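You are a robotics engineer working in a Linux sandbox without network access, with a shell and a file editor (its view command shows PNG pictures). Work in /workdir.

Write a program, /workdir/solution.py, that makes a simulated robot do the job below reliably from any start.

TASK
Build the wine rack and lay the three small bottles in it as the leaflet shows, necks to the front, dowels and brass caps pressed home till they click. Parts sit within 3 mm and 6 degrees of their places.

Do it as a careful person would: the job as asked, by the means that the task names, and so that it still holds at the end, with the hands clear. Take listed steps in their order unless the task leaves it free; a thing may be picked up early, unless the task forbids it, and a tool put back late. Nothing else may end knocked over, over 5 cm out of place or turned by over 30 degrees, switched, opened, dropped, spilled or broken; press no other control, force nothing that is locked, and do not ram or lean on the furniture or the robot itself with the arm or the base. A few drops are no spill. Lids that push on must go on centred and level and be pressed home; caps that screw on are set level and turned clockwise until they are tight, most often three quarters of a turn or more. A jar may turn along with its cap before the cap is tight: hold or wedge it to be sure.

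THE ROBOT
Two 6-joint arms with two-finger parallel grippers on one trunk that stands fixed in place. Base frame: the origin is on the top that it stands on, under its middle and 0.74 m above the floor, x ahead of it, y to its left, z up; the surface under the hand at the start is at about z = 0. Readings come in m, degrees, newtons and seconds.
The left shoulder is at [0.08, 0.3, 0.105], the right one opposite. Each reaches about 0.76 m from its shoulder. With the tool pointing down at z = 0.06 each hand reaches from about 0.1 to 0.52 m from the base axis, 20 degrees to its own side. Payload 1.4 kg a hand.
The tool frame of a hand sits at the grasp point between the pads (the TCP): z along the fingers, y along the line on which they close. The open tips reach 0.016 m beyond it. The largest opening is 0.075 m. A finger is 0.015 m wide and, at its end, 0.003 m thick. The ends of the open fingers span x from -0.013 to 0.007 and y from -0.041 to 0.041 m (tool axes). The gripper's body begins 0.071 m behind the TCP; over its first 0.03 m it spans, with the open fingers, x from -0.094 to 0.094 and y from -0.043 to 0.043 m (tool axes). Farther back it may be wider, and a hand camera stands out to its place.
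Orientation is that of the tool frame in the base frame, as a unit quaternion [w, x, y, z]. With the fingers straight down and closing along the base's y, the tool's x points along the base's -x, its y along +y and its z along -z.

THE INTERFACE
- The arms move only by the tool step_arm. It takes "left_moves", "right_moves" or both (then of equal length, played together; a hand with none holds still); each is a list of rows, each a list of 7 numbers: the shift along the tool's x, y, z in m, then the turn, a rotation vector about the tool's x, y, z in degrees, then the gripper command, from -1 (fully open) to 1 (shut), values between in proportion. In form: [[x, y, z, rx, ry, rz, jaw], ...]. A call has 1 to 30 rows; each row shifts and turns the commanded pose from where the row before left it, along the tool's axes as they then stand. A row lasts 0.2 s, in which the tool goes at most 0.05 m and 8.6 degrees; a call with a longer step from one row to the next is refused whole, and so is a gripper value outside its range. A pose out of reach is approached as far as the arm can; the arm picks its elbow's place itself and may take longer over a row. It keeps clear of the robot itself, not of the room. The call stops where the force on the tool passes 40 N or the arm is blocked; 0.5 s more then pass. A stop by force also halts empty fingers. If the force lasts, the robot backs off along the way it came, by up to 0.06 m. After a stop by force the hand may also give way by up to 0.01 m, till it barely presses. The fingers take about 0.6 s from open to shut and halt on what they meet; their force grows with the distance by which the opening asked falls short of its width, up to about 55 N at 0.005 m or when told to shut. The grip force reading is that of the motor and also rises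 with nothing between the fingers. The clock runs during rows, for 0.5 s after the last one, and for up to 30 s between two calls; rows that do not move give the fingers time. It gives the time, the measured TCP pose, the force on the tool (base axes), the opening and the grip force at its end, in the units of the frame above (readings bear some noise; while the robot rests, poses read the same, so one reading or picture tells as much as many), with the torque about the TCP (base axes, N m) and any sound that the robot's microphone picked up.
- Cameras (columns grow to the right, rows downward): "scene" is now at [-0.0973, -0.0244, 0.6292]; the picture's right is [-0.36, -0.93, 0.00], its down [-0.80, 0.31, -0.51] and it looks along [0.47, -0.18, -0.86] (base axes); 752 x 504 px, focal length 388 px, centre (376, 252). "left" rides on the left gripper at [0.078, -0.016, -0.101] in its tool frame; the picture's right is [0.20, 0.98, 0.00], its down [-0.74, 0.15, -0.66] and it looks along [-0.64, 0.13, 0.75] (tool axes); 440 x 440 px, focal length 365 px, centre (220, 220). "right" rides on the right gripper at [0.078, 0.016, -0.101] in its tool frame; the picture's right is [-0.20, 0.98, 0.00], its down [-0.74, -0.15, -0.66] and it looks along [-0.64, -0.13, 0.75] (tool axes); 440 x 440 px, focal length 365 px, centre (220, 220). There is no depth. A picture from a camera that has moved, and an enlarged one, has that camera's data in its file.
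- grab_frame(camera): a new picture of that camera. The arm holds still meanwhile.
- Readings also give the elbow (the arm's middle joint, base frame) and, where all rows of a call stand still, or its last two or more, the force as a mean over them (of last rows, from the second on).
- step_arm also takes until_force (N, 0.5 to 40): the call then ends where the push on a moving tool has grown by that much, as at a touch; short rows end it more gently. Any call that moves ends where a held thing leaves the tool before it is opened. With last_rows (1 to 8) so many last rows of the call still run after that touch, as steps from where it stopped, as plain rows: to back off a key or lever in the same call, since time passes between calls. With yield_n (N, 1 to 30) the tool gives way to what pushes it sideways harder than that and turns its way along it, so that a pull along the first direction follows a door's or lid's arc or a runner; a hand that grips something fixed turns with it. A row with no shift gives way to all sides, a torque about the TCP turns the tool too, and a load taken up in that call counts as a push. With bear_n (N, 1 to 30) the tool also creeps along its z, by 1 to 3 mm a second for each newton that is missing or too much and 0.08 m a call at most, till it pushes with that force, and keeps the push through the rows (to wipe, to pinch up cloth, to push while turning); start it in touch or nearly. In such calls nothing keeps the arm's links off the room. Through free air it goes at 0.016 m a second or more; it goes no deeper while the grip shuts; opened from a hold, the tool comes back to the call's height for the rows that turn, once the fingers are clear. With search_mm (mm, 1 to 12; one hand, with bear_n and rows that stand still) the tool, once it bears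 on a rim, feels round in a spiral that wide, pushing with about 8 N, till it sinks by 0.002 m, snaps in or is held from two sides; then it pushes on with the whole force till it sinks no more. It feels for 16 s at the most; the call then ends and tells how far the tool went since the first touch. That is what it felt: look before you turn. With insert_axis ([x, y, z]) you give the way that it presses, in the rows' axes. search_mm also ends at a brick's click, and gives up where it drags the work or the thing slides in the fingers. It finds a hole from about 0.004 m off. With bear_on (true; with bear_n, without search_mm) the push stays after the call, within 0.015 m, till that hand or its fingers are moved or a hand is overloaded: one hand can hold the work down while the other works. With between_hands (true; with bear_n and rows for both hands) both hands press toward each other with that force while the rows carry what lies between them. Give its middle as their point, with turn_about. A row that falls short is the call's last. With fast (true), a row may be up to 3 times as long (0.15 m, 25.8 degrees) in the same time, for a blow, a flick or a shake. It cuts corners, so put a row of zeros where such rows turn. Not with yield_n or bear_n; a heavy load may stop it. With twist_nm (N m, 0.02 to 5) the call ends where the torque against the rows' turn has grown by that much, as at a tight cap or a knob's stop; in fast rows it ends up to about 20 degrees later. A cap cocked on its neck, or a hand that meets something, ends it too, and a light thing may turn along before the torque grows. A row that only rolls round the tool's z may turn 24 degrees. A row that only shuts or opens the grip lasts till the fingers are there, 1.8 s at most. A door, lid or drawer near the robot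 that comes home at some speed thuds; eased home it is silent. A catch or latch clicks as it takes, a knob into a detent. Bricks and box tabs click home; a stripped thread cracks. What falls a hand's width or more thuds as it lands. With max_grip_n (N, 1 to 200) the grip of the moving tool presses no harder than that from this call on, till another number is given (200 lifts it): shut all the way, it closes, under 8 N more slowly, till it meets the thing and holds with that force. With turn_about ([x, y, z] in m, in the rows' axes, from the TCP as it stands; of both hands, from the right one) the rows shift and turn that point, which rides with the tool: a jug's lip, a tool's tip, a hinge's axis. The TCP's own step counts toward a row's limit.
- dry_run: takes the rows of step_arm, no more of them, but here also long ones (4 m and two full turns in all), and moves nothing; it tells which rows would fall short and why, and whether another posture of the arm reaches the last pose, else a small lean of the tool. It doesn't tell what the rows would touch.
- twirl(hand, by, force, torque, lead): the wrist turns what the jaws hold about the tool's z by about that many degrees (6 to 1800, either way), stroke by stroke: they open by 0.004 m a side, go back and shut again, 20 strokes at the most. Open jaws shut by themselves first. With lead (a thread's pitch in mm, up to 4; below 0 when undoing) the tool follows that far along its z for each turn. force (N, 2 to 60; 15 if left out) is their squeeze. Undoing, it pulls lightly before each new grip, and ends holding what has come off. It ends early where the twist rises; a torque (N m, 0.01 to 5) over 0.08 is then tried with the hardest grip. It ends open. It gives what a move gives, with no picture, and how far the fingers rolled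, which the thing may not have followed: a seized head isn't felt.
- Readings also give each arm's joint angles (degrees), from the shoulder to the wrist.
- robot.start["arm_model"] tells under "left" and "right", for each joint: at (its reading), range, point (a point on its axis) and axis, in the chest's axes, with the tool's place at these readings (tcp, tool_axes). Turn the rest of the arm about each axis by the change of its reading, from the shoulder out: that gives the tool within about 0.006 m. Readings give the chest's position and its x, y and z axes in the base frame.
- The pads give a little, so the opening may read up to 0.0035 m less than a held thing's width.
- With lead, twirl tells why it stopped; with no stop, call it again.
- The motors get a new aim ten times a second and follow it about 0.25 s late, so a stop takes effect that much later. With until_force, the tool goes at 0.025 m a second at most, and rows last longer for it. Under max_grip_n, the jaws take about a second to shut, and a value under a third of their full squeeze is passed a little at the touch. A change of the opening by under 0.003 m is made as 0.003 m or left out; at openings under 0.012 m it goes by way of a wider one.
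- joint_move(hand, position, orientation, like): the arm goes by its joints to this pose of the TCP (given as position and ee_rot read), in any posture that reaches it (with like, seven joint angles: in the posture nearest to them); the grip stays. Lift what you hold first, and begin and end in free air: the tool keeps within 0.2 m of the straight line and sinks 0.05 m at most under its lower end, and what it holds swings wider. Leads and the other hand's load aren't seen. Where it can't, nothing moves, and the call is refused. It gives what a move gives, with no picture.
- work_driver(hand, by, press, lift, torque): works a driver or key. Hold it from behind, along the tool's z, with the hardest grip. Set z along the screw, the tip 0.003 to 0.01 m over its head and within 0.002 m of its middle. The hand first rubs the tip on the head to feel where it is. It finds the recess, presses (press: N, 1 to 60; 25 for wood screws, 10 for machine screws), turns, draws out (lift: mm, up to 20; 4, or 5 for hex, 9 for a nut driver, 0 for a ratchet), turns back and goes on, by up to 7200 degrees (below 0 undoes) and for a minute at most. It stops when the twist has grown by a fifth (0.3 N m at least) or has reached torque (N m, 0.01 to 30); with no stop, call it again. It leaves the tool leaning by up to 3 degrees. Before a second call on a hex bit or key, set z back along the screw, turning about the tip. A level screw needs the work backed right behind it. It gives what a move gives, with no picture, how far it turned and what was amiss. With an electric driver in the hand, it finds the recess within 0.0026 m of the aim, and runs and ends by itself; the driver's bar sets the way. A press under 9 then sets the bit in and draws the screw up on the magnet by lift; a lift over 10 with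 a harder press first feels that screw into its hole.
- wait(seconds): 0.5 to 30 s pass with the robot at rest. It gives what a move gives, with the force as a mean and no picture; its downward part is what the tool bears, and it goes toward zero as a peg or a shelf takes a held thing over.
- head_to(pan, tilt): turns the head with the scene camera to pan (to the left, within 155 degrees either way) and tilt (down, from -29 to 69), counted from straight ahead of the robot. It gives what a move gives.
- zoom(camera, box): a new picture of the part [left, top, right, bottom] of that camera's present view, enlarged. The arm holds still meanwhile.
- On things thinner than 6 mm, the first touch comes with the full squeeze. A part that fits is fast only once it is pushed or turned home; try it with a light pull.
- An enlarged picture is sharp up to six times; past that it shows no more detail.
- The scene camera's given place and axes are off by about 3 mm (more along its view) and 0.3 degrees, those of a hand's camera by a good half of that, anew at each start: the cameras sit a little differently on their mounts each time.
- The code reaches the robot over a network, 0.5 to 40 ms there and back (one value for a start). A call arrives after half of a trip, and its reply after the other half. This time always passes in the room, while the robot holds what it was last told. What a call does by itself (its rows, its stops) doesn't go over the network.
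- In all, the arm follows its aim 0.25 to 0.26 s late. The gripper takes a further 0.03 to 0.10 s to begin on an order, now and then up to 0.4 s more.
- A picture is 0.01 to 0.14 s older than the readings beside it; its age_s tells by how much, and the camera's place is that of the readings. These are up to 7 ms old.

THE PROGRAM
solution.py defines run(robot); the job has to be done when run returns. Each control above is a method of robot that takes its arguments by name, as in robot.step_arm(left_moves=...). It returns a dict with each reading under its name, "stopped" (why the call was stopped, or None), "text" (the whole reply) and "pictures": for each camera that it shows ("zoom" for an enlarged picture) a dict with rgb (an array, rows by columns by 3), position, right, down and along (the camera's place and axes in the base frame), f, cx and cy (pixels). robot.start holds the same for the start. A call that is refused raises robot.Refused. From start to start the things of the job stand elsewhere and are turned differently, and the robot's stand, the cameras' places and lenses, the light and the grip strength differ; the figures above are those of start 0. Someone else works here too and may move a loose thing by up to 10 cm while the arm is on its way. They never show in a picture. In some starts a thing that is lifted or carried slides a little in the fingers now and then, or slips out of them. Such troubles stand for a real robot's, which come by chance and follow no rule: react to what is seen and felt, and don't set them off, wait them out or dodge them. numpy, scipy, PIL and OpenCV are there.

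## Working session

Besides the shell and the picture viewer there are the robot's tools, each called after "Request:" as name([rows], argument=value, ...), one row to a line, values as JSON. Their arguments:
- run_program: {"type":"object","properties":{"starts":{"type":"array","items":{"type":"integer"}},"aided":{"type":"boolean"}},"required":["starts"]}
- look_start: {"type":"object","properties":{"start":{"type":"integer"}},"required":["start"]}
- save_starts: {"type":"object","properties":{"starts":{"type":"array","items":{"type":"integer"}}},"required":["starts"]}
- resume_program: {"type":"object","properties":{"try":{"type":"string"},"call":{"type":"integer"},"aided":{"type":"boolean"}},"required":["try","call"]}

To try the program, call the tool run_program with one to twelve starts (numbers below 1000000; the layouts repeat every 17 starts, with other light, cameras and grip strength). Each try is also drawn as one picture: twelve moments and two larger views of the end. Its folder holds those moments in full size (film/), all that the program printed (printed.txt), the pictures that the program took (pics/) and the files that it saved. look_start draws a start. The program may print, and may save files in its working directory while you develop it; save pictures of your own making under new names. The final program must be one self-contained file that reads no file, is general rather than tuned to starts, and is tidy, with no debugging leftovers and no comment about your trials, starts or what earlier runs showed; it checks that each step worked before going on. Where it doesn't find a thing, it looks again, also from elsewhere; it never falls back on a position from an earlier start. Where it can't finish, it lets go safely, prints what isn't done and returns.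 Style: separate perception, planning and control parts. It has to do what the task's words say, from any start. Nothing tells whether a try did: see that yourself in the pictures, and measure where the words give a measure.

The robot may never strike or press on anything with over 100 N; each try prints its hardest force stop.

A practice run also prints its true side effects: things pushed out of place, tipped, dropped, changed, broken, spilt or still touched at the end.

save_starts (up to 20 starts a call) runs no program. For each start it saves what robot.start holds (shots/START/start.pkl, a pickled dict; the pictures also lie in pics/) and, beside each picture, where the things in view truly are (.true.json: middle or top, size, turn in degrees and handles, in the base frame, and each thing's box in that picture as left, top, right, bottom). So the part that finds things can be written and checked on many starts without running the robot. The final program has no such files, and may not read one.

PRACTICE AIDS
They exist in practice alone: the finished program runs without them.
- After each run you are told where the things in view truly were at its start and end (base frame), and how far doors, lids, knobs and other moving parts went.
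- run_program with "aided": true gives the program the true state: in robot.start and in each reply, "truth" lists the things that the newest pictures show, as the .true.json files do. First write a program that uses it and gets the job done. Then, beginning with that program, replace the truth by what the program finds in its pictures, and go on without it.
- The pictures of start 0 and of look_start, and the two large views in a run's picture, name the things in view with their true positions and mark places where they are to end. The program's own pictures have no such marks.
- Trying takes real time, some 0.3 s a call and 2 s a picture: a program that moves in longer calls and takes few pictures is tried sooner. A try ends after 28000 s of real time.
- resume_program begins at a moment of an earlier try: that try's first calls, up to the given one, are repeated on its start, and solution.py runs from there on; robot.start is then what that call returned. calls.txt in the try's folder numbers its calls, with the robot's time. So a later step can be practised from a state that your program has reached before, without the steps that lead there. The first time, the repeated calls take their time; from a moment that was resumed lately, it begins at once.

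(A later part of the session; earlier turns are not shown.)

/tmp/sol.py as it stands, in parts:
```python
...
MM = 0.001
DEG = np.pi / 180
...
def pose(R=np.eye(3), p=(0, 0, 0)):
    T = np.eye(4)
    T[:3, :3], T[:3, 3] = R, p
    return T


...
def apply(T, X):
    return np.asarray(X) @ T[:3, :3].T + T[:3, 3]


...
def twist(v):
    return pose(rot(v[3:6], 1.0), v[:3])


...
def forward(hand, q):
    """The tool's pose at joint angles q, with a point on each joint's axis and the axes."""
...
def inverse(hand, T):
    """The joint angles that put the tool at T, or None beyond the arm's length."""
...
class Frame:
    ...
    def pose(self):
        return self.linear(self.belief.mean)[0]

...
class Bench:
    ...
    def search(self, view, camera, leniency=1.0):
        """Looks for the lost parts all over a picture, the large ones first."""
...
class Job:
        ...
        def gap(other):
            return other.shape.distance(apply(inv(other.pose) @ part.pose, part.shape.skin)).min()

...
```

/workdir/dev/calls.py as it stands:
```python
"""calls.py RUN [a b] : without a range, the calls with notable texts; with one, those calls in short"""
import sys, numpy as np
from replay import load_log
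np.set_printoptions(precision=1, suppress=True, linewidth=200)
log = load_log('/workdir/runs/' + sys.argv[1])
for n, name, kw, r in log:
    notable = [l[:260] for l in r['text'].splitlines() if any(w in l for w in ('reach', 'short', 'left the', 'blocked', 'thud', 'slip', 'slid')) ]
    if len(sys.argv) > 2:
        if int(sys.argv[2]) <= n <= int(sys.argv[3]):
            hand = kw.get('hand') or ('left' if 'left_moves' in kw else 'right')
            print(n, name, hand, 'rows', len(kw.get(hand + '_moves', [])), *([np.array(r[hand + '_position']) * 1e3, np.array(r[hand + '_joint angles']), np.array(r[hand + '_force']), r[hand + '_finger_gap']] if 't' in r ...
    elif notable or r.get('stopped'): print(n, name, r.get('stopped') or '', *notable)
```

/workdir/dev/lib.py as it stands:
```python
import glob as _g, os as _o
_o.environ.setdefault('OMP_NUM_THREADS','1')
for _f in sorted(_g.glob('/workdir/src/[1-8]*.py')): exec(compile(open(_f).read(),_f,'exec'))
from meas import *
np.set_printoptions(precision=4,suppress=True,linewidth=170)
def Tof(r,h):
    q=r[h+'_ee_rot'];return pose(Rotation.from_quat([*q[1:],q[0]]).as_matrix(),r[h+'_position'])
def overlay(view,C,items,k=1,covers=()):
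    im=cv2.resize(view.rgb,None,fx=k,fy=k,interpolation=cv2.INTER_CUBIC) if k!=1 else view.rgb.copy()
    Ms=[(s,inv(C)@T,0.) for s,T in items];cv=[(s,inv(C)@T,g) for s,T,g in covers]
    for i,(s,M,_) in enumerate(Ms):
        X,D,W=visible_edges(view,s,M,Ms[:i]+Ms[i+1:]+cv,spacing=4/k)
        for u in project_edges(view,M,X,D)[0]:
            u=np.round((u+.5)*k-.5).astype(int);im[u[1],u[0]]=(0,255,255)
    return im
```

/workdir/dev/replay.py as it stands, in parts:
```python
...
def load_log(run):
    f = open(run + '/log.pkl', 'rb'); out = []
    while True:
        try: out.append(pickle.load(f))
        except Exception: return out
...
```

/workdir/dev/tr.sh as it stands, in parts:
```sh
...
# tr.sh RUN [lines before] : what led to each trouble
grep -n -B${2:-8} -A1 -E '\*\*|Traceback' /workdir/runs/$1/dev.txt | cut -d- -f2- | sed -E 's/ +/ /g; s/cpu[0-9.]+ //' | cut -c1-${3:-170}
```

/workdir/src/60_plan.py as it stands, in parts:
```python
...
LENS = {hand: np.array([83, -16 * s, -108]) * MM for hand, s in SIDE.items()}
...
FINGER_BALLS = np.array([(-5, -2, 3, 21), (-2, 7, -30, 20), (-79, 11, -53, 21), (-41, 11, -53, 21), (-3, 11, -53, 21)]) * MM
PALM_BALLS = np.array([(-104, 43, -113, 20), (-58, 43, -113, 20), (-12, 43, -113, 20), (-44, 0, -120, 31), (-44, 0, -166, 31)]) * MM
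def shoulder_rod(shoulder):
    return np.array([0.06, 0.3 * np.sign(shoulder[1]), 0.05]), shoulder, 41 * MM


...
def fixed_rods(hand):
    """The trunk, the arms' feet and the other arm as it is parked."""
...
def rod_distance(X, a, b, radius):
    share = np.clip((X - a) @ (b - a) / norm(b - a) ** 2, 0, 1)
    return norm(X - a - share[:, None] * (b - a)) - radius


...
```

```bash
cd /workdir; cat src/10_geometry.py | sed -n 1,275p; cat dev/q8.py
```

```text
from contextlib import contextmanager, suppress
from functools import cache, cached_property
from itertools import chain, filterfalse, islice, product, takewhile

import cv2
import numpy as np
from scipy.spatial.transform import Rotation

# ======================================================================================
# Geometry: poses are 4 x 4 matrices, twists are three shifts and a rotation vector
# ======================================================================================

MM = 0.001
DEG = np.pi / 180
EX, EY, EZ = np.eye(3)


def rot(axis, angle):
    return cv2.Rodrigues(np.asarray(axis, float) * angle)[0]


def pose(R=np.eye(3), p=(0, 0, 0)):
    T = np.eye(4)
    T[:3, :3], T[:3, 3] = R, p
    return T


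def shift(x=0.0, y=0.0, z=0.0):
    return pose(p=(x, y, z))


def about(point, yaw):
    """A turn about the upright through a point."""
    return shift(*point) @ turn(EZ, yaw) @ shift(*-point)


def above(T, height):
    return shift(z=height) @ T


def turn(axis, angle):
    return pose(rot(axis, angle))


def level(x, y, z, yaw=0.0):
    return pose(rot(EZ, yaw), (x, y, z))


def inv(T):
    return pose(T[:3, :3].T, -T[:3, :3].T @ T[:3, 3])


def apply(T, X):
    return np.asarray(X) @ T[:3, :3].T + T[:3, 3]


def norm(v):
    return np.sqrt((np.asarray(v, float) ** 2).sum(-1))


def unit(v):
    return np.asarray(v, float) / np.maximum(norm(v), 1e-12)[..., None]


def wrap(angle, period=2 * np.pi):
    return (angle + period / 2) % period - period / 2


def bearing(v):
    return np.arctan2(v[1], v[0])


def twist(v):
    return pose(rot(v[3:6], 1.0), v[:3])


def untwist(T):
    return np.r_[T[:3, 3], Rotation.from_matrix(T[:3, :3]).as_rotvec()]


def adjoint(T):
    """Takes a twist in the frame T to the same motion as a twist of the outer frame."""
    A = np.zeros((6, 6))
    A[:3, :3] = A[3:, 3:] = T[:3, :3]
    A[:3, 3:] = np.cross(T[:3, 3], T[:3, :3].T).T
    return A


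def blend(A, B, k):
    """The pose a share k of the way from A to B."""
    return A @ twist(k * untwist(inv(A) @ B))


def line_samples(a, b, step):
    a, b = np.asarray(a, float), np.asarray(b, float)
    n = max(1, int(round(norm(b - a) / step)))
    return a + (b - a) * (np.arange(n)[:, None] + 0.5) / n, np.tile(unit(b - a), (n, 1))


def circle_samples(centre, radius, step):
    n = max(12, int(round(2 * np.pi * radius / step)))
    a = (np.arange(n) + 0.5) * 2 * np.pi / n
    out = np.c_[np.cos(a), np.sin(a), np.zeros(n)]
    return np.asarray(centre) + radius * out, np.c_[-out[:, 1], out[:, 0], out[:, 2]], out


class Shape:
    """A solid made of boxes (low, high), cylinders along z (radius, bottom, top) and hulls (normals, limits)."""

    def __init__(self, boxes=(), cylinders=(), hulls=(), corners=()):
        self.boxes = np.array(boxes, float).reshape(-1, 2, 3)
        self.cylinders = np.array(cylinders, float).reshape(-1, 3)
        self.hulls = [(np.r_[np.eye(3), -np.eye(3)], np.r_[high, -low]) for low, high in self.boxes] + list(hulls)
        corners = np.array([*corners, *self.boxes.reshape(-1, 3),
                            *(c for r, a, b in self.cylinders for c in ((-r, -r, a), (r, r, b)))])
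        self.low, self.high = corners.min(0), corners.max(0)
        self.middle, self.reach = (self.low + self.high) / 2, norm(self.high - self.low) / 2

    def hides(self, eye, X, grow):
        """Which of the points X the solid, grown by that much, covers as seen from the eye (own frame)."""
        d = eye - X
        hit = np.zeros(len(X), bool)
        for normals, limits in self.hulls:
            rate = d @ normals.T + 1e-12
            t = (limits + grow - X @ normals.T) / rate
            hit |= np.where(rate < 0, t, 0).max(1) < np.where(rate > 0, t, 1).min(1)
        for radius, bottom, top in self.cylinders:
            dd, dx = (d[:, :2] ** 2).sum(1) + 1e-12, (d[:, :2] * X[:, :2]).sum(1)
            root = np.sqrt(np.maximum(dx * dx - dd * ((X[:, :2] ** 2).sum(1) - (radius + grow) ** 2), 0))
            a, b = (np.array([[bottom - grow], [top + grow]]) - X[:, 2]) / (d[:, 2] + 1e-12)
            hit |= (np.maximum(np.maximum((-dx - root) / dd, np.minimum(a, b)), 0)
                    < np.minimum(np.minimum((-dx + root) / dd, np.maximum(a, b)), 1))
        return hit

    def distance(self, X):
        """Signed distance of points (own frame) from the boxes and cylinders."""
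        gaps = [np.maximum(low - X, X - high) for low, high in self.boxes]
        gaps += [np.stack([np.hypot(X[:, 0], X[:, 1]) - r, np.maximum(a - X[:, 2], X[:, 2] - b)], -1)
                 for r, a, b in self.cylinders]
        return np.min([norm(np.maximum(gap, 0)) + np.minimum(gap.max(-1), 0) for gap in gaps], 0)

    def top(self, T, X):
        """The heights of the solid's flat-faced pieces at the pose T over these places; zero beside them."""
        X, height = apply(inv(T), X * (1, 1, 0)), np.zeros(len(X))
        for normals, limits in self.hulls:
            rate = normals @ T[2, :3] + 1e-12
            t = (limits - X @ normals.T) / rate
            low, high = t[:, rate < 0].max(1), t[:, rate > 0].min(1)
            height = np.maximum(height, high * (low < high))
        return height

    @cached_property
    def core(self):
        """The skin, drawn in toward the long axis."""
        size = self.high - self.low
        return self.middle + (self.skin - self.middle) * np.where(size == size.max(), 1, 0.4)

    def outward(self, X):
        """The directions away from the solid's core at points of its surface."""
        depth = (self.high - self.low).min() / 2
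        return unit(X - np.clip(X, self.low + depth, self.high - depth))

    def outline(self, eye, step):
        """Visible edge points, their tangents and their weights (own frame)."""
        X, D, W = zip(*self.edges(eye, step))
        W = np.concatenate([np.full(len(x), w) for x, w in zip(X, W)])
        X, D = np.concatenate(X), np.concatenate(D)
        seen = ~self.hides(eye, X, -0.5 * MM)
        return X[seen], D[seen], W[seen]


class Turned(Shape):
    """A body of revolution about z; its profile lists (radius, z, weight as a crease) in mm."""

    def __init__(self, profile, cylinders):
        super().__init__(cylinders=np.array(cylinders) * MM)
        self.profile = np.array(profile, float) * [MM, MM, 1]
        side = np.diff(self.profile[:, :2], axis=0)
        self.normals = unit(np.c_[side[:, 1], -side[:, 0]])
        self.radius, self.length = self.profile[:, :2].max(0)
        heights = np.linspace(0, self.length, int(self.length / (6 * MM)) + 2)
        radii = np.interp(heights, self.profile[1:-1, 1] + 1e-9 * np.arange(len(profile) - 2), self.profile[1:-1, 0])
        self.skin = np.concatenate([circle_samples([0, 0, z], r, 8 * MM)[0] for r, z in zip(radii, heights)])

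    def edges(self, eye, step):
        reach = np.hypot(eye[0], eye[1]) + 1e-9
        for (r0, z0, _), (r1, z1, _), (nr, nz) in zip(self.profile, self.profile[1:], self.normals):
            c = (nr * r0 - nz * (eye[2] - z0)) / (nr * reach) if abs(nr) > 1e-6 else 2
            if abs(c) < 1 and np.hypot(r1 - r0, z1 - z0) > 0.4 * step:
                for a in bearing(eye) + np.arccos(c) * np.array([-1, 1]):
                    u = np.array([np.cos(a), np.sin(a)])
                    yield *line_samples([*(r0 * u), z0], [*(r1 * u), z1], step), 1.0
        for (r, z, crease), below, above in zip(self.profile[1:-1], self.normals, self.normals[1:]):
            X, D, out = circle_samples([0, 0, z], r, step)
            sight = eye - X
            view = np.c_[(sight * out).sum(1), sight[:, 2]]
            a, b = view @ below > 0, view @ above > 0
            if below[0] * above[1] - below[1] * above[0] > 1e-6:
                yield X[a != b], D[a != b], 1.0
            if crease:
                yield X[a & b], D[a & b], crease


class Bar(Shape):
    """A side profile (x, z) drawn out along y, with upright holes (x, y, top, radius); all in mm."""

    def __init__(self, profile, width, boxes, holes=()):
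        self.profile, self.half = np.array(profile, float) * MM, width / 2 * MM
        super().__init__([([x0 * MM, -self.half, 0], [x1 * MM, self.half, top * MM]) for x0, x1, top in boxes])
        self.holes = np.array(holes, float).reshape(-1, 4) * MM
        rim = np.concatenate([line_samples(p, q, 8 * MM)[0] for p, q in zip(self.profile, np.roll(self.profile, -1, 0))])
        self.skin = np.concatenate([np.insert(np.r_[rim, self.profile], 1, y, 1) for y in (-self.half, 0, self.half)])

    @cache
    def creases(self, step):
        """Points and tangents along all edges, the two faces that meet at each, and the faces' normals and limits."""
        P, side = np.insert(self.profile, 1, 0, 1), self.half * EY
        Q, count = np.roll(P, -1, 0), len(P)
        normals = np.r_[unit(np.cross(EY, Q - P)), [-EY, EY]]
        lines = [(P[i] + s * side, Q[i] + s * side, (i, count + (s > 0))) for i in range(count) for s in (-1, 1)]
        lines += [(P[i] - side, P[i] + side, (i, (i - 1) % count)) for i in range(count) if normals[i] @ normals[(i - 1) % count] < 0.8]
        X, D = zip(*(line_samples(a, b, step) for a, b, _ in lines))
        faces = np.repeat([pair for *_, pair in lines], [len(x) for x in X], 0)
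        return np.concatenate(X), np.concatenate(D), faces, normals, (normals * np.r_[P, [-side, side]]).sum(1)

    def edges(self, eye, step):
        X, D, faces, normals, limits = self.creases(2 ** (round(4 * np.log2(step)) / 4))
        front = normals @ eye > limits
        shown, foot = front[faces].sum(1), (faces == 0).any(1) & ~front[0]
        for chosen, weight in (((shown > 0) & foot, 0.3), (shown == 2, 0.6), ((shown == 1) & ~foot, 1.0)):
            yield X[chosen], D[chosen], weight
        for x, y, top, radius in self.holes:
            if not 0 < eye[2] < top:
                yield *circle_samples([x, y, top if eye[2] > 0 else 0], radius, step * 0.6)[:2], 1.0


class Group(Shape):
    """Bars at poses that keep their sides along the axes."""

    def __init__(self, *members):
        self.members = members
        super().__init__([np.sort(apply(T, box), 0) for bar, T in members for box in bar.boxes])
        self.skin = np.concatenate([apply(T, bar.skin) for bar, T in members])

    def edges(self, eye, step):
        for bar, T in self.members:
            for X, D, weight in bar.edges(apply(inv(T), eye), step):
                yield apply(T, X), D @ T[:3, :3].T, weight


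class Loft(Shape):
    """Rectangles (z, x0, x1, y0, y1) in mm, from high z to low, joined by flat faces; the first ones give edges."""

    def __init__(self, sections, edged):
        self.rings = np.array([[(x0, y0, z), (x1, y0, z), (x1, y1, z), (x0, y1, z)] for z, x0, x1, y0, y1 in sections]) * MM
        self.edged, hulls = edged, []
        for a, b in zip(self.rings, self.rings[1:]):
            normals = np.r_[unit(np.cross(b - a, np.roll(a, -1, 0) - a)), [EZ, -EZ]]
            hulls.append((normals, (normals * np.r_[a, a[:1], b[:1]]).sum(1)))
        super().__init__(hulls=hulls, corners=self.rings.reshape(-1, 3))
        lines = [(a[k], b[k]) for a, b in zip(self.rings, self.rings[1:]) for k in range(4)]
        lines += [(a[k] + share * (a[k + 1] - a[k]), b[k] + share * (b[k + 1] - b[k]))
                  for a, b in zip(self.rings, self.rings[1:]) for k in (0, 2) for share in (1 / 3, 2 / 3)]
        self.skin = np.concatenate([self.rings[0]] + [line_samples(a, b, 7 * MM)[0] for a, b in lines])

    def edges(self, eye, step):
        for i, (a, b, (normals, limits)) in enumerate(zip(self.rings[:self.edged], self.rings[1:], self.hulls)):
            front = normals @ eye > limits
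            for k in range(4):
                if front[k] != front[(k - 1) % 4]:
                    yield *line_samples(a[k], b[k], step), 1.0
                if i == 0 and front[k] != front[4]:
                    yield *line_samples(a[k], a[(k + 1) % 4], step / 3), 1.0


import sys
exec(open('q7.py').read().split("spec=dict")[0])
spec=dict(t_x=(0,10),t_y=(1,8),t_z=(14,10),t_r=(11,8), m_x=(-8,15),m_y=(2,10),m_z=(-19,15),m_r=(22,10), u_x0=(-75,25),u_x1=(-5,15),u_y=(10,10),u_z=(-48,12),u_r=(21,10),
 p_x0=(-85,25),p_x1=(-5,25),p_y=(float(sys.argv[1]),20),p_z=(-80,15),p_r=(65-float(sys.argv[1]),20), c_x=(80,12),c_y=(18,10),c_z=(-120,15),c_r=(28,10), o_r=(31,10),
 b_y=(75,20),b_z=(20,15),b_r=(38,12), sh_r=(40,15),up_r=(39,12), tr_r=(14,15),tr_x=(-10,10),ft_r=(55,15),ft_z=(15,25),ft_x=(0,15))
names=list(spec);x0=np.array([spec[k][0] for k in names],float);sd=np.array([spec[k][1] for k in names],float)
def terms(x):
    p=type('p',(),dict(zip(names,x)));g=G/2
    S=[];R=[]
    for s in (1,-1):
        t=np.array([p.t_x,s*p.t_y,p.t_z]);m=np.array([p.m_x,s*p.m_y,p.m_z])
        V=np.array([t,m,*np.linspace((p.u_x0,s*p.u_y,p.u_z),(p.u_x1,s*p.u_y,p.u_z),3)])
        S.append(V[None]+s*g[:,None,None]*EY);R+=[p.t_r,p.m_r]+[p.u_r]*3
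    V=np.array([(a,b,p.p_z) for a in np.linspace(p.p_x0,p.p_x1,3) for b in (-p.p_y,p.p_y)]+[(-44,0,z) for z in (-120,-166)]);R+=[p.p_r]*6+[p.o_r]*2
    S.append(np.broadcast_to(V,(N,)+V.shape));S.append(np.c_[np.full(N,p.c_x),np.where(left,-p.c_y,p.c_y),np.full(N,p.c_z)][:,None]);R+=[p.c_r]
    X=tp(np.concatenate(S,1));R=np.array(R)
    o=dict(plate=dseg(X,np.array([60,300-p.b_y,p.b_z]),np.array([60,300+p.b_y,p.b_z]))-p.b_r,sh=dseg(X,np.array([60,300,50.]),PL[:,1])-p.sh_r,
      up=dseg(X,PL[:,1],PL[:,2])-p.up_r,rup=dseg(X,P[:,1],P[:,2])-p.up_r,trunk=np.hypot(X[...,0]-p.tr_x,X[...,1])-p.tr_r,foot=dseg(X,np.array([p.ft_x,0,-50]),np.array([p.ft_x,0,p.ft_z]))-p.ft_r)
    return np.stack([v-R for v in o.values()],1),list(o)
exec('def loss'+open('q7.py').read().split("def loss")[1])
```

```bash
cd /workdir; cat dev/q7.py; cat dev/st.py; cat dev/replay.py | head -30; sed -n 1,90p src/20_models.py
```

```text
from lib import *
from scipy.optimize import minimize
D=pickle.load(open('/workdir/runs/024_start148/dry.pkl','rb'))
D+=[(*d,0.0375,None,0.075) for d in pickle.load(open('/workdir/runs/020_start107/dry.pkl','rb'))]
print(len(D),sum('another' in d[2] for d in D))
D=[d for d in D if 'another' not in d[2]]
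Y=np.array(['every' not in d[2] for d in D]);oth=np.array(['other arm' in d[2] for d in D])
np.set_printoptions(precision=0)
FK=[forward(*d[:2]) for d in D];T=np.array([f[0] for f in FK]);P=np.array([f[1] for f in FK])*1e3;left=np.array([d[0]=='left' for d in D])
Q=forward('left',PARKED['left'])[1]*1e3
PL=np.where(left[:,None,None],P,Q[None])   # the left arm's joints
N=len(D)
def tp(v): return np.einsum('nij,nkj->nki',T[:,:3,:3],np.broadcast_to(v,(N,)+np.shape(v)[-2:]))+T[:,None,:3,3]*1e3
def dseg(X,a,b):
    a=np.broadcast_to(a,(N,3))[:,None];b=np.broadcast_to(b,(N,3))[:,None]
    s=np.clip(((X-a)*(b-a)).sum(-1)/((b-a)**2).sum(-1),0,1); return norm(X-a-s[...,None]*(b-a))
def dbox(X,c,h):
    g=np.abs(X-c)-h;return norm(np.maximum(g,0))+np.minimum(g.max(-1),0)
G=np.array([d[5] for d in D])*1e3;G2=np.array([d[3] for d in D])*1e3
spec=dict(gw=(.5,.5),t_x=(0,10),t_y=(2,8),t_z=(10,10),t_r=(5,8), m_x=(-10,15),m_y=(5,10),m_z=(-15,15),m_r=(15,10), u_x0=(-60,25),u_x1=(-5,15),u_y=(14,10),u_z=(-45,12),u_r=(12,10),
 p_x0=(-82,20),p_x1=(-8,15),p_y=(27,15),p_z=(-70,12),p_r=(15,10), c_x=(83,12),c_y=(16,10),c_z=(-108,12),c_r=(22,10), o_r=(30,10),
 b_x=(36,12),b_y=(100,12),b_z=(20,15),b_r=(12,12), col_r=(48,15),col_z=(50,30), sh_r=(45,15),sh_w=(10,15), up_r=(42,12), tr_r=(25,15),tr_x=(0,10),ft_r=(50,15),ft_z=(15,15),ft_m=(10,10))
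names=list(spec);x0=np.array([spec[k][0] for k in names],float);sd=np.array([spec[k][1] for k in names],float)
def terms(x):
    p=type('p',(),dict(zip(names,x)));g=(p.gw*G+(1-p.gw)*G2)/2
    S=[];R=[]
    for s in (1,-1):
        t=np.array([p.t_x,s*p.t_y,p.t_z]);m=np.array([p.m_x,s*p.m_y,p.m_z])
        V=np.array([t,(t+m)/2,m,*np.linspace((p.u_x0,s*p.u_y,p.u_z),(p.u_x1,s*p.u_y,p.u_z),3)])
        S.append(V[None]+s*g[:,None,None]*EY);R+=[p.t_r,(p.t_r+p.m_r)/2,p.m_r]+[p.u_r]*3
    V=np.array([(a,b,p.p_z) for a in np.linspace(p.p_x0,p.p_x1,3) for b in (-p.p_y,0,p.p_y)]+[(-44,0,z) for z in (-100,-130,-166)]);R+=[p.p_r]*9+[p.o_r]*3
    S.append(np.broadcast_to(V,(N,)+V.shape));S.append(np.c_[np.full(N,p.c_x),np.where(left,-p.c_y,p.c_y),np.full(N,p.c_z)][:,None]);R+=[p.c_r]
    X=tp(np.concatenate(S,1));R=np.array(R)
    side=np.cross(unit((PL[:,1]-PL[:,0])*(1,1,0)),EZ)
    rad=np.hypot(X[...,0]-p.tr_x,X[...,1]);gf=np.stack([rad-p.ft_r,X[...,2]-p.ft_z],-1)
    o=dict(plate=dbox(X,np.array([60,300,-50]),np.array([p.b_x,p.b_y,50+p.b_z]))-p.b_r,col=dseg(X,np.array([60,300,0.]),np.array([60,300,p.col_z]))-p.col_r,
      sh=dseg(X,PL[:,1]-p.sh_w*side,PL[:,1]+p.sh_w*side)-p.sh_r,up=dseg(X,PL[:,1],PL[:,2])-p.up_r,rup=dseg(X,P[:,1],P[:,2])-p.up_r,trunk=rad-p.tr_r,foot=norm(np.maximum(gf,0))+np.minimum(gf.max(-1),0)-p.ft_m)
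    return np.stack([v-R for v in o.values()],1),list(o)
def loss(z,w):
    d=terms(x0+z*sd)[0].reshape(N,-1);d=-w*.5*np.log(np.exp(-np.clip(d,-100,200)/(w*.5)).sum(1)); return np.logaddexp(0,d/w*(2*Y-1)).sum()+(z**2).sum()*.5
z=x0*0
for w in (5,2.5,1.2): z=minimize(loss,z,args=(w,),method='L-BFGS-B',options=dict(maxiter=45,eps=.01)).x
x=x0+z*sd;t,K=terms(x);d=t.min((1,2));who=t.min(2).argmin(1);sp=t.min(1).argmin(1)
print(' '.join('%s %.*f'%(k,1 if k=='gw' else 0,v) for k,v in zip(names,x)));print('err',((d<0)!=Y).sum(),N,{k:int(((who==i)&(d<0)).sum()) for i,k in enumerate(K)})
print(' missed',np.sort(d[(d>0)&Y]),'\n false',np.sort(d[(d<0)&~Y]))
for i in np.flatnonzero(((d<0)!=Y)&(abs(d)>6))[:25]: print(D[i][0],D[i][1]/DEG,T[i,:3,3]*1e3,Y[i],K[who[i]],sp[i],round(d[i]))
"""st.load('019_start112', 135) -> module, job"""
import glob, numpy as np
from replay import module
def load(run, n=None, m=None):
    m = m or module()
    f = run if run.endswith('.pkl') else f'/workdir/runs/{run}/state{n:03d}.pkl' if n else sorted(glob.glob(f'/workdir/runs/{run}/state*.pkl'))[-1]
    job = m.Unp(open(f, 'rb')).load()['job']; m.Dev.job = job
    job.tried = {p: [] for p in job.bench.parts}
    job.troubles = getattr(job, 'troubles', 0)
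    for p in job.bench.parts: p.shape = m.SHAPES[p.kind]
    for l in job.bench.linkages.values(): l.barred = getattr(l, 'barred', [])
    return m, job
"""replay.py RUN [STATE_N] [UNTIL_N]: runs the present dev build on a try's logged replies (in /tmp/rp)."""
import sys, os, glob, pickle, json, types, shutil
import numpy as np, cv2
class End(BaseException): pass
def load_log(run):
    f = open(run + '/log.pkl', 'rb'); out = []
    while True:
        try: out.append(pickle.load(f))
        except Exception: return out
class Fake:
    class Refused(Exception): pass
    def __init__(self, run, first=0, until=10**9):
        self.run, self.log, self.until = run, load_log(run), until
        files = sorted(f for f in glob.glob(run + '/pics/*.png') if not os.path.basename(f).startswith('000'))
        files.sort(key=lambda f: int(os.path.basename(f).split('_')[0]))
        shots = [e[0] for e in self.log if e[3].get('pictures')]
        self.files = dict(zip(shots, files))
        self.log = [e for e in self.log if e[0] > first]
        self.start = pickle.load(open(run + '/start.pkl', 'rb')) if os.path.exists(run + '/start.pkl') else {'t': 0}
        if first: self.start = dict(self.start, t=1)
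    def __getattr__(self, name):
        if name.startswith('__'): raise AttributeError(name)
        def call(**kw):
            if not self.log or self.log[0][0] > self.until: raise End()
            n, was, okw, r = self.log.pop(0)
            if was != name: print('call', n, 'was', was, 'now', name); raise End()
            for p in r['pictures'].values(): p['rgb'] = cv2.imread(self.files[n])[..., ::-1].copy()
            return r
        return call
def module():
# ======================================================================================
# Models: the kit, the leaflet's plan and the robot's build
# ======================================================================================

def slab(length, width, height, holes=()):
    x = length / 2
    return Bar([(-x, 0), (x, 0), (x, height), (-x, height)], width, [(-x, x, height)], holes)


def notched(end, height, notches, depth, radius):
    """The outline (from +x to -x) and the boxes of a bar's top with round notches."""
    half, top, boxes, edge = np.arccos(1 - depth / radius), [(end, height)], [], end
    for x in notches:
        top += [(x + radius * np.sin(a), height - depth + radius * (1 - np.cos(a))) for a in np.linspace(half, -half, 9)]
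        boxes.append((x + radius * np.sin(half), edge, height))
        edge = x - radius * np.sin(half)
    return top + [(-end, height)], boxes + [(-end, edge, height)]


def rail(height, notches, depth, radius):
    top, boxes = notched(70 if height > 20 else 110, height, notches, depth, radius)
    if height > 20:
        top = [(110, 20), (70, 20), *top, (-70, 20), (-110, 20)]
    holes = [(-95, 0, 20, 6.5), (95, 0, 20, 6.5)]
    return Bar([(-110, 0), (110, 0)] + top, 24, [(-110, 110, min(20, height - depth))] + boxes, holes)


def cradle(x, height, depth, radius):
    top, boxes = notched(115, height, (80, 0, -80), depth, radius)
    bar = Bar([(-115, 0), (115, 0)] + top, 24, [(-115, 115, height - depth)] + boxes)
    return bar, level(x * MM, 0, 9 * MM, np.pi / 2)


CORNERS = [(x, y) for y in (60, -60) for x in (-95, 95)]
DOME = [(10.3 * np.cos(a) ** 0.93, 14.5 + 7.5 * np.sin(a) ** 0.93, 0) for a in np.linspace(0, np.pi / 2, 7)[:-1]]
BOTTLE = Turned([(0, 0, 0), (23.5, 0, 0.3), (26, 3, 0), (26, 19, 0.6), (26, 26, 0.6), (26, 78.5, 0.6), (26, 89.5, 0.6),
                 (26, 114, 0), (12, 140, 0), (12, 152.5, 1), (12, 190, 0.6), (0, 190, 0)],
                [(26, 2, 114), (19, 113, 127), (12, 126, 190)])
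SHAPES = {
    "leaflet": slab(2, 420, 297),
    "parts board": Group((slab(290, 250, 9), np.eye(4)),
                         (slab(24, 222, 15, [(0, y, 15, 7) for y in (-93, -31, 31, 93)]), shift(-123 * MM, 0, 9 * MM))),
    "bottle board": Group((slab(290, 250, 9), np.eye(4)), cradle(-19, 30, 8, 13), cradle(101, 19, 11, 27)),
    "plinth": slab(230, 160, 16, [(x, y, 16, 6.3) for x, y in CORNERS]),
    "low back rail": rail(20, [37, -37], 13, 27),
    "low neck rail": rail(32, [37, -37], 11, 13),
    "top back rail": rail(20, [0], 13, 27),
    "top neck rail": rail(32, [0], 11, 13),
    "dowel": Turned([(0, 0, 0), (4.4, 0, 0.5), (5.9, 1.5, 0), (5.9, 46.5, 0), (4.4, 48, 0.5), (0, 48, 0)], [(5.9, 1, 47)]),
    "post": Turned([(0, 0, 0), (12, 0, 1), (12, 49.7, 0.7), (6, 49.7, 0.4), (6, 81.1, 0.2), (4.1, 83, 0.4), (0, 83, 0)],
                   [(12, 0, 49.7), (6, 49, 82)]),
    "cap": Turned([(0, 0, 0), (10.3, 0, 1), *DOME, (0, 22, 0)], [(10.3, 0, 15), (7, 14, 20)]),
    "rose": BOTTLE, "chardonnay": BOTTLE, "merlot": BOTTLE,
}
BOARDS = ["parts board", "bottle board"]
RAILS = ["low back rail", "low neck rail", "top back rail", "top neck rail"]
BOTTLES = ["rose", "chardonnay", "merlot"]
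FIXTURES = ["leaflet"] + BOARDS
SUPPORTS = BOARDS + ["plinth"] + RAILS
KIT = FIXTURES + ["plinth"] + BOTTLES + RAILS + 4 * ["cap"] + 4 * ["post"] + 4 * ["dowel"]


class Place:
    """A part's place in the plinth's frame, whose y points to the back, and the places of the pegs that it goes over."""

    def __init__(self, kind, x, y, z, pegs=()):
        self.kind, self.pegs, self.part, self.mends = kind, pegs, None, 0
        self.local = shift(x * MM, y * MM, z * MM) @ turn(EX, np.pi / 2 * (kind in BOTTLES))
        self.clicks = kind in ("dowel", "cap")
        self.mouths = np.array([(-95, 0, 0), (95, 0, 0)] if kind in RAILS else [(0, 0, 0)]) * MM
        self.ends = self.mouths if kind in RAILS else np.outer((0, SHAPES[kind].length), EZ)

    def error(self, T):
        """How far the ends of a part at T in the plinth's frame are aside of their places, and how far above them."""
        orders = (1, -1) if self.kind in ["dowel", *RAILS] else (1,)
        off = min((apply(T, self.ends[::order]) - apply(self.local, self.ends) for order in orders), key=lambda off: norm(off).sum())
        return norm(off[:, :2]).max(), off[:, 2].max()


def leaflet():
    """The steps of the leaflet, each a list of places."""
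    dowels = [Place("dowel", x, y, 4) for x, y in CORNERS]
    posts = [Place("post", x, y, 36, [dowel]) for (x, y), dowel in zip(CORNERS, dowels)]
    return [dowels,
            [Place("low back rail", 0, 60, 16, dowels[:2]), Place("low neck rail", 0, -60, 16, dowels[2:])],
            [Place("rose", -37, 95, 50), Place("chardonnay", 37, 95, 50)],
            posts,
            [Place("top back rail", 0, 60, 86, posts[:2]), Place("top neck rail", 0, -60, 86, posts[2:])],
            [Place("cap", x, y, 106, [post]) for (x, y), post in zip(CORNERS, posts)],
            [Place("merlot", 0, 95, 120)]]
```

```bash
cd /workdir/dev; cat > g1.py <<'E'
"""g1.py RUNGLOB: the guard model's room at rows that the robot refused / accepted"""
from lib import *
import glob, re, sys
from replay import load_log
np.set_printoptions(precision=0, suppress=True, linewidth=200)
def detail(hand, angles, gap):
    T, (_, shoulder, elbow, *_), _ = forward(hand, angles)
    balls = np.r_[FINGER_BALLS + (0, gap / 2, 0, 0), PALM_BALLS]
    balls = np.r_[balls, balls * (1, -1, 1, 1), [(*LENS[hand], 25 * MM)]]
    X = apply(T, balls[:, :3])
    names = 'trunk foot plateL plateR osh oup ofore ohand up sh'.split()
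    d = np.array([(rod_distance(X, *rod) - balls[:, 3]) for rod in [*fixed_rods(hand), (shoulder, elbow, 35 * MM), shoulder_rod(shoulder)]])*1e3
    return d.min(), ' '.join('%s:%.0f(b%d)' % (names[i], d[i].min(), d[i].argmin()) for i in np.argsort(d.min(1))[:3])
def rows(run):
    cmd = {}; gap = {'left': .075, 'right': .075}
    for n, name, kw, r in load_log(run):
        if name == 'joint_move':
            w, *xyz = kw['orientation']; cmd[kw['hand']] = pose(Rotation.from_quat([*xyz, w]).as_matrix(), kw['position'])
        if name == 'step_arm':
            hand = 'left' if 'left_moves' in kw else 'right'
            m = re.search(r'out of reach, approached as far as the arm can: rows? ([^(]*)\((.*)\)', r['text'])
            bad = int(re.findall(r'\d+', m.group(1))[0]) if m else None
            if hand in cmd:
                for i, row in enumerate(kw[hand + '_moves']):
                    cmd[hand] = cmd[hand] @ twist(np.r_[row[:3], np.array(row[3:6]) * DEG])
                    if bad is None or i + 1 <= bad:
                        yield n, i + 1, hand, cmd[hand], gap[hand], r[hand + '_finger_gap'], (m.group(2) if bad == i + 1 else None), r
            if m or r.get('stopped'): cmd.pop(hand, None)
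        if 't' in r: gap = {h: r[h + '_finger_gap'] for h in gap}
if __name__ == '__main__':
  for run in sorted(glob.glob('/workdir/runs/' + sys.argv[1])):
    print(run); low = []
    for n, i, hand, T, g0, g1, bad, r in rows(run):
        a = inverse(hand, T)
        if a is None: continue
        if bad: print('  BAD', n, i, hand, T[:3, 3] * 1e3, a / DEG, 'gap %.0f %.0f' % (g0 * 1e3, g1 * 1e3), detail(hand, a, g0)[1], '|', detail(hand, a, g1)[1], bad[-35:], (np.array(r[hand+'_position'])-T[:3,3])*1e3)
        elif T[0, 3] < .25: low.append((detail(hand, a, g0), n, i, a / DEG))
    for l in sorted(low, key=lambda l: l[0][0])[:1]: print('  ok ', l[0][1], *l[1:])
E
python g1.py '025_*'
```

```text
/workdir/runs/025_start154
  ok  up:12(b20) trunk:52(b5) sh:60(b20) 156 15 [ 87.  -9. 122.  80. 128.   7.]
/workdir/runs/025_start158
  BAD 136 23 left [127. 210.  67.] [ 58. -25. 137.  72.  81. -52.] gap 42 11 plateL:1(b10) sh:13(b11) up:19(b11) | plateL:13(b10) sh:25(b14) up:31(b14) y; short by 0.005 m and 0.0 degrees [ 6. -8. 10.]
  ok  plateL:3(b10) sh:18(b11) up:24(b11) 172 21 [ 70. -15. 134.  74.  92. -42.]
/workdir/runs/025_start163
  ok  ohand:11(b5) oup:82(b7) osh:88(b4) 142 22 [ 75.  46.  47.  58. 106.  26.]
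/workdir/runs/025_start165
  BAD 133 1 left [ 77. 130.  16.] [ 81. -24. 147.  48. 101.  69.] gap 66 66 plateL:4(b4) sh:39(b7) up:45(b7) | plateL:4(b4) sh:39(b7) up:45(b7) y; short by 0.004 m and 2.0 degrees [ 3. -4.  8.]
  BAD 227 3 right [101. 159.  18.] [86. 38. 79. 46. 93.  6.] gap 30 30 plateL:3(b2) oup:16(b5) osh:23(b2) | plateL:3(b2) oup:16(b5) osh:23(b2) y; short by 0.013 m and 1.0 degrees [-5.  0. 21.]
  BAD 325 5 left [ 72. 127.  20.] [101. -24. 148.  53.  91. -94.] gap 66 66 plateL:2(b13) sh:36(b16) foot:41(b3) | plateL:2(b13) sh:36(b16) foot:41(b3) y; short by 0.007 m and 0.0 degrees [ -3. -14.  20.]
  ok  plateL:2(b13) sh:38(b16) foot:39(b3) 263 6 [102. -23. 148.  52.  91. -91.]
/workdir/runs/025_start175
  BAD 159 23 left [127. 211.  67.] [ 70. -15. 134.  74.  91. -42.] gap 42 11 plateL:-0(b10) sh:17(b11) up:23(b11) | plateL:13(b10) sh:29(b11) up:35(b11) y; short by 0.006 m and 0.0 degrees [21. 11. 37.]
  ok  plateL:5(b10) sh:18(b11) up:24(b11) 159 22 [ 70. -15. 132.  76.  91. -42.]
/workdir/runs/025_start182
  BAD 150 1 left [ 76. 134.  14.] [ 81. -22. 147.  49. 100.  67.] gap 66 66 plateL:3(b4) sh:39(b7) up:45(b7) | plateL:3(b4) sh:39(b7) up:45(b7) y; short by 0.005 m and 2.0 degrees [ 3. -9. 11.]
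  BAD 533 2 right [ 198. -161.  101.] [ 28.  17. 104.  89.  76.  22.] gap 11 11 up:80(b20) plateR:108(b10) sh:114(b10) | up:80(b20) plateR:108(b10) sh:114(b10) ); short by 0.004 m and 0.0 degrees [ -0.  -1. -12.]
  ok  sh:-1(b20) up:5(b20) trunk:6(b15) 285 1 [ 87. -10. 140.  47.  89. -16.]
/workdir/runs/025_start192
  BAD 137 23 left [127. 211.  66.] [ 70. -15. 134.  74.  91. -42.] gap 43 11 plateL:-1(b10) sh:17(b11) up:23(b11) | plateL:13(b10) sh:29(b11) up:35(b11) y; short by 0.005 m and 0.0 degrees [23. 14. 38.]
  ok  plateL:4(b10) sh:17(b11) up:23(b11) 137 22 [ 70. -16. 133.  76.  91. -42.]
/workdir/runs/025_start199
  BAD 133 1 left [ 77. 133.  13.] [ 81. -23. 147.  48. 100.  67.] gap 66 66 plateL:3(b4) sh:39(b7) up:45(b7) | plateL:3(b4) sh:39(b7) up:45(b7) y; short by 0.005 m and 1.0 degrees [ 2. -8. 11.]
  BAD 195 5 left [ 74. 126.  21.] [101. -24. 148.  52.  91. -94.] gap 66 66 plateL:2(b13) sh:36(b16) foot:41(b3) | plateL:2(b13) sh:36(b16) foot:41(b3) y; short by 0.006 m and 0.0 degrees [ -1. -16.  17.]
  BAD 257 1 left [ 74. 137.  12.] [ 88. -10. 140.  48.  89. -16.] gap 30 30 sh:-6(b20) up:0(b20) trunk:8(b15) | sh:-6(b20) up:0(b20) trunk:8(b15) y; short by 0.006 m and 1.0 degrees [  4. -14.   7.]
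  BAD 290 5 left [ 66. 129.  20.] [115. -21. 149.  50. 103. -79.] gap 66 66 plateL:1(b13) sh:37(b17) foot:40(b3) | plateL:1(b13) sh:37(b17) foot:40(b3) y; short by 0.007 m and 0.0 degrees [  2. -18.  27.]
  BAD 325 5 left [ 72. 129.  22.] [ 97. -25. 148.  51. 116.  84.] gap 66 66 plateL:2(b4) sh:36(b7) up:42(b7) | plateL:2(b4) sh:36(b7) up:42(b7) y; short by 0.006 m and 0.0 degrees [ 1. -5. 17.]
  ok  sh:-3(b20) up:3(b20) trunk:5(b15) 256 1 [ 88. -10. 140.  47.  89. -16.]
```

```bash
cd /workdir; sed -n '135,300p' runs/025_start182/dev.txt | sed -E 's/ +/ /g; s/cpu[0-9.]+ //' | cut -c1-190 | grep -v -E 'look (left|right|scene) f[0-9]+ n[0-9]+ $' | sed -n '1,150p'; cd dev; python calls.py 025_start182 378 388
```

```text
277 430s look right f364 n4 parts_board 0.77|dowel3 0.87 d[ 0.1 -0.7 -1.2]
278 430s look scene f1896 n1 parts_board 0.32
278 430s inspect: dowel3[ 90 145 4] err [-0.7 -1.6 -1.6]
278 430s grip dowel3[ 90 145 4] hold(left lean -90 x 10 z 24 slack 9 cost 6.5 head -101 roll 0)
286 453s close: F [-1.9 -3.6 8.4] gap 10.6 tool [ 90.6 143.9 16.5]
288 455s look left f364 n7 dowel3 0.68 d[ 0.6 -0.3 0.2]
288 455s inhand [11.9 -0.2 22.7] lean -89.7 roll -0.2 err [-0.9 -2.4 -2.4]
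288 455s put_down left 
288 455s ** no free way
288 455s free_hands
290 459s put_down left 
293 465s look left f364 n8 dowel3 0.82 d[ 0.6 -2.1 0.2]
293 465s inhand [11.9 -0.1 22.7] lean -89.8 roll -0.2 err [ 0.9 -0.6 -2.2]
299 472s look left f364 n8 dowel3 0.93 d[-1.8 0.6 -0.1]
299 472s == advance 3 cpu 94 
299 472s survey
317 485s survey: lost [] 
317 485s inspect dowel3[283 276 6]
320 488s look left f364 n8 low_neck 0.17
321 488s look scene f1896 n7 low_neck 0.08
321 488s inspect: dowel3[283 275 6] err [-0.1 -0.6 0.1]
321 488s grip dowel3[283 275 6] hold(left lean -90 x 10 z 38 slack 9 cost 2.8 head 1 roll 0)
324 494s look left f364 n8 low_neck 0.09
326 498s close: F [-0.9 -1. 4.4] gap 10.6 tool [269.2 275.3 16.7]
328 499s look left f364 n8 low_neck 0.06|dowel3 0.80 d[ 0.4 -0.4 -0.1]
328 499s inhand [10.5 -0. 38. ] lean -90.1 roll -0.0 err [-0.1 -1.2 0.1]
328 499s put_down left 
331 503s look left f364 n9 parts_board 0.54|low_neck 0.06|dowel3 0.83 d[1.5 0.2 1.2]
331 503s inhand [10.5 -0. 38.1] lean -90.0 roll -0.0 err [-1.2 -1.7 0.4]
337 510s look left f364 n9 parts_board 0.59|low_neck 0.06
337 510s == advance 3 cpu 100 low_neck [-13.3 15.9 -0. ]
337 510s survey
354 520s look scene f1000 n22 low_neck 0.08
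355 528s survey: lost [] 
355 528s inspect dowel3[330 -25 6]
366 544s inspect: dowel3[330 -25 6] err [ 0.1 -1.3 0.1]
366 544s grip dowel3[330 -25 6] hold(right lean -52 x 10 z 38 slack 5 cost 3.1 head 0 roll 0)
369 550s look right f364 n10 parts_board 0.58
371 551s look right f364 n10 parts_board 0.37
371 551s aim: off 0.2 F [-1. 1.2 4.3] gap 20.5 tool [316. -24.9 28.1]
375 556s close: F [-3.5 -2.2 5.8] gap 10.2 tool [316.7 -24.6 17.6]
377 557s look right f364 n10 parts_board 0.43|dowel3 0.54
377 557s inhand [10.7 0.1 37.8] lean -52.4 roll 0.2 err [-1.6 -1.3 0.2]
377 557s put_down right 
380 563s look right f364 n5 plinth 0.89|dowel0 0.91|dowel3 0.79 d[-0.1 -0.4 -1.3]
380 563s inhand [10.7 -0. 37.9] lean -52.0 roll -0.0 err [-0.3 -1.5 1.6]
385 570s !! stopped stopped in row 5 (right hand): the arm was blocked (forearm on something outside); the commanded pose is now the measured one
385 570s ** stopped in row 5 (right hand): the arm was blocked (forearm on something outside); the commanded pose is now the measured one
385 570s free_hands
388 574s put_down right 
391 578s look right f364 n11 bottle_board 0.50|cap3 0.20|dowel3 0.68 d[-1.2 0. -0. ]
391 578s inhand [10.7 0.1 37.9] lean -52.1 roll 0.0 err [-2.4 0.1 0.1]
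399 588s look right f364 n11 bottle_board 0.49 d[-0.7 0. -0. ]|cap3 0.26 d[-0.6 0.1 -0. ]|dowel3 0.85 d[ 3.1 -0.7 0.5]
399 588s == advance 3 cpu 109 chardonnay [-4.2 -0.8 0.3]
399 588s survey
416 597s look scene f1000 n22 cap3 0.50
417 602s survey: lost [] 
417 602s inspect dowel3[ 274 -266 6]
420 605s look right f364 n9 bottle_board 0.60
421 605s look scene f1896 n7 bottle_board 0.50|cap3 0.16
421 605s inspect: dowel3[ 273 -266 7] err [-1.5 -1. 0.6]
421 605s grip dowel3[ 273 -266 7] hold(right lean -52 x 10 z 38 slack 4 cost 7.6 head -44 roll 0)
424 612s look right f364 n11 bottle_board 0.50|cap3 0.27
426 614s look right f364 n11 bottle_board 0.43|cap3 0.20
427 615s aim: off 0.7 F [-0.5 1.1 2.9] gap 20.5 tool [ 263.2 -255.6 27.9]
429 618s close: F [-2.6 1.8 6.3] gap 10.2 tool [ 264.7 -257.4 17.9]
431 620s look right f364 n11 bottle_board 0.51|cap3 0.32|dowel3 0.73
431 620s inhand [11.5 0. 36.7] lean -52.0 roll -0.0 err [-0.9 -1.4 -0.2]
431 620s put_down right 
434 627s look right f364 n11 cap3 0.05|dowel3 0.73 d[-0. 0.3 -0.5]
434 627s inhand [11.6 0.1 36.7] lean -51.8 roll 0.0 err [-2.4 -0.9 0.3]
441 635s look right f364 n11 cap3 0.02
441 635s == advance 3 cpu 115 
441 635s survey
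457 645s look scene f1000 n22 cap3 0.46
458 650s survey: lost [] 
458 650s grip dowel3[ 166 -430 33] hold(right lean 14 x 0 z 37 slack 9 cost 3.6 head -75 roll 0)
463 658s close: F [0. 0.4 4. ] gap 10.6 tool [ 166.3 -430.3 45.6]
465 659s look right f364 n7 cap0 0.56|dowel3 0.52 d[-1.3 -0.1 0. ]
465 659s inhand [ 0.5 0.3 36.7] lean 15.2 roll 0.3 err [-2.3 -1.3 0.3]
465 659s fit right place(dowel 95 60)
468 664s ~~ refit dowel3 held 0.57 [ 4.7 1.5 -5.3] [ 0.3 2.6 -0. ]
468 664s look right f364 n12 dowel3 0.59 d[-0.3 -0.4 0.4]
468 664s inhand [-6. 0.3 41.4] lean 17.8 roll -0.1 err [ 4.3 0.7 -5.8]
471 666s look right f364 n13 dowel3 0.54
471 666s inhand [-5.8 0.3 41.3] lean 17.9 roll -0.2 err [ 4.4 0.7 -4.5]
471 666s thread right place(dowel 95 60) 
473 668s look right f917 n4 plinth 0.86|dowel3 0.54 d[ 0.2 -0.5 0.2]
473 668s inhand [-5.8 0.4 41.2] lean 18.3 roll -0.3 err [ 4.1 0.6 -4.7]
474 668s look scene f1896 n3 bottle_board 0.39|plinth 0.93|dowel0 0.87
475 670s aim: off 0.4 F [ 3.3 -1. 3.6] gap 10.6 dowel3 at [94.5 56.4 21.6] ax [-0.1 0.2] err [ 4.3 -0.5 -4.5]
476 672s land: F [0.9 0. 9.5] gap 10.6 dowel3 at [95.2 59.9 11.7] ax [-0.4 -2.2] err [ 4.7 -0.5 -4.5]
477 673s push: 3 F [ 0.6 -1.2 7.4] gap 10.6 dowel3 at [95.4 60. 11.5] ax [-0.4 -2.2] err [ 4.5 -0.5 -4.7]
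478 675s push: 5 F [ 0.4 2.1 13.6] gap 10.6 dowel3 at [95.4 59.8 11.3] ax [-0.1 -0.5] err [ 4.2 0.1 -4.8]
479 676s push: 11 F [-0.3 0.8 18.6] gap 10.6 dowel3 at [95.5 61. 10.3] ax [-0.2 -0.7] err [ 3.6 -0.9 -5.8]
480 678s push: 17 F [ 0.3 -0.3 23.4] gap 10.6 dowel3 at [95.7 62.4 8.5] ax [-0.2 -0.9] err [ 2.8 -2. -7.6]
481 680s push: 24 F [-1.3 -0.5 27.6] gap 10.6 dowel3 at [95.6 62.8 5.9] ax [-0.1 -0.8] err [ 1.7 -2.4 -10.2]
482 681s push: 31 F [ 2. 1.7 33.6] gap 10.6 dowel3 at [95.6 63.2 5.6] ax [-0.1 -0.9] err [ 1.5 -2.7 -10.5]
482 681s seat: F [ 2. 1.7 33.6] gap 10.6 dowel3 at [95.6 63.2 5.6] ax [-0.1 -0.9] err [ 1.5 -2.7 -10.5]
486 685s look right f364 n14 dowel3 0.54 d[ 0.8 -1. 0.5]
486 685s fit: dowel3 at [94.3 60.3 10. ] ax [-1.1 0.8] plinth err [-0.8 -1.8 0.3]
486 685s == advance 4 cpu 118 dowel3 [-18.9 -1.5 11.9]
486 685s ?? flaw did not click dowel3 at [94.3 60.3 10. ] ax [-1.1 0.8] 
486 685s mend place(dowel 95 60) hold(right lean 14 x 0 z 37 slack 9 cost 0.4 head 14 roll 1)
486 685s grip dowel3[ 167 -163 34] hold(right lean 14 x 0 z 37 slack 9 cost 0.4 head 14 roll 1)
492 692s close: F [-2.1 0.7 -5.3] gap 0.0 tool [ 168.9 -164.7 46.5]
493 693s refute dowel3[ 167 -163 34]
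493 693s ** the fingers missed the dowel
493 693s free_hands
495 696s == advance 4 cpu 119 dowel3 [-18.6 -1.4 12. ]
495 696s ?? flaw did not click dowel3 at [94.2 60.1 10.1] ax [-1.5 0.9] 
495 696s survey
511 704s look scene f1000 n22 cap3 0.44|dowel3 0.14
512 711s survey: lost [] 
512 711s inspect dowel3[ 185 -163 22]
523 728s look scene f1896 n3 plinth 0.95|dowel0 0.85|dowel3 0.87
523 728s inspect: dowel3[ 185 -163 22] err [-1.5 -1.1 -0.2]
523 728s grip dowel3[ 185 -163 22] hold(right lean 58 x -11 z 38 slack 9 cost 5.0 head 0 roll 0)
526 737s look right f364 n5 bottle_board 0.49|plinth 0.94|dowel3 0.87
529 741s close: F [-2.6 -3.7 1.9] gap 10.6 tool [ 197.7 -162.3 34.2]
531 742s look right f364 n5 bottle_board 0.44|plinth 0.95|dowel3 0.82
531 742s inhand [-12.3 0. 37.5] lean 57.9 roll 0.0 err [-1.8 -1.4 -0.5]
531 742s put_down right 
531 742s ** the dowel cannot be set down as it is held
531 742s free_hands
533 744s put_down right 
533 744s ** the dowel cannot be set down as it is held
533 744s put_down right 
533 744s ** the dowel cannot be set down as it is held
533 744s unload right
538 752s == advance 3 cpu 127 dowel0 [ 34.5 105.1 6.1]
378 joint_move right rows 0 [322.  -23.5  65. ] [ 54.7  10.3   0.  110.5  35.2 119.9  47.7] [-1.1  0.7 -4. ] 0.0102 
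379 step_arm right rows 20 [ 194.8 -167.2   94.9] [ -6.   -2.5   0.  140.6  69.7  43.5  56.9] [1.  1.8 0.6] 0.0102 
380 grab_frame right rows 0 
381 step_arm right rows 6 [ 195.6 -166.2   68.2] [ -6.    2.1   0.  144.1  61.5  42.7  57.2] [-5.   2.3 12.1] 0.0102 
382 step_arm right rows 1 [ 195.7 -166.2   68.1] [ -6.    2.1   0.  144.1  61.4  42.7  57.2] [-4.   2.1 11.9] 0.0102 
383 step_arm right rows 7 [ 195.1 -166.6   65. ] [ -6.    2.6   0.  144.4  60.6  43.   57.1] [-7.2  6.3 22.6] 0.0102 
384 step_arm right rows 6 [ 192.4 -166.7   63.1] [ -6.    2.7   0.  144.8  60.3  43.3  56.4] [-12.2  11.   30.7] 0.0102 
385 step_arm right rows 6 [ 194.7 -167.1   65.5] [ -6.    1.8   0.  144.4  60.5  43.4  56.5] [-0.7  0.3  4.1] 0.0102 stopped in row 5 (right hand): the arm was blocked (forearm on something outside); the commanded pose is now the measured one stopped in row 5 (right hand): the arm was blocked (forearm on something outside); the commanded pose is now the measured one
386 joint_move right rows 0 [ 194.7 -167.    65.6] [ -5.9   1.7   0.  144.4  60.6  43.4  56.5] [-0.8 -0.5  0.8] 0.0102 
387 step_arm right rows 2 [ 194.7 -167.    65.6] [ -5.9   1.7   0.  144.3  60.6  43.4  56.5] [0.  0.5 0.1] 0.0102 
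388 step_arm right rows 5 [ 196.1 -166.9  111.4] [ -5.8  -5.6   0.  138.3  73.5  43.4  56.5] [-0.6 -0.8 -4.1] 0.0102 
```

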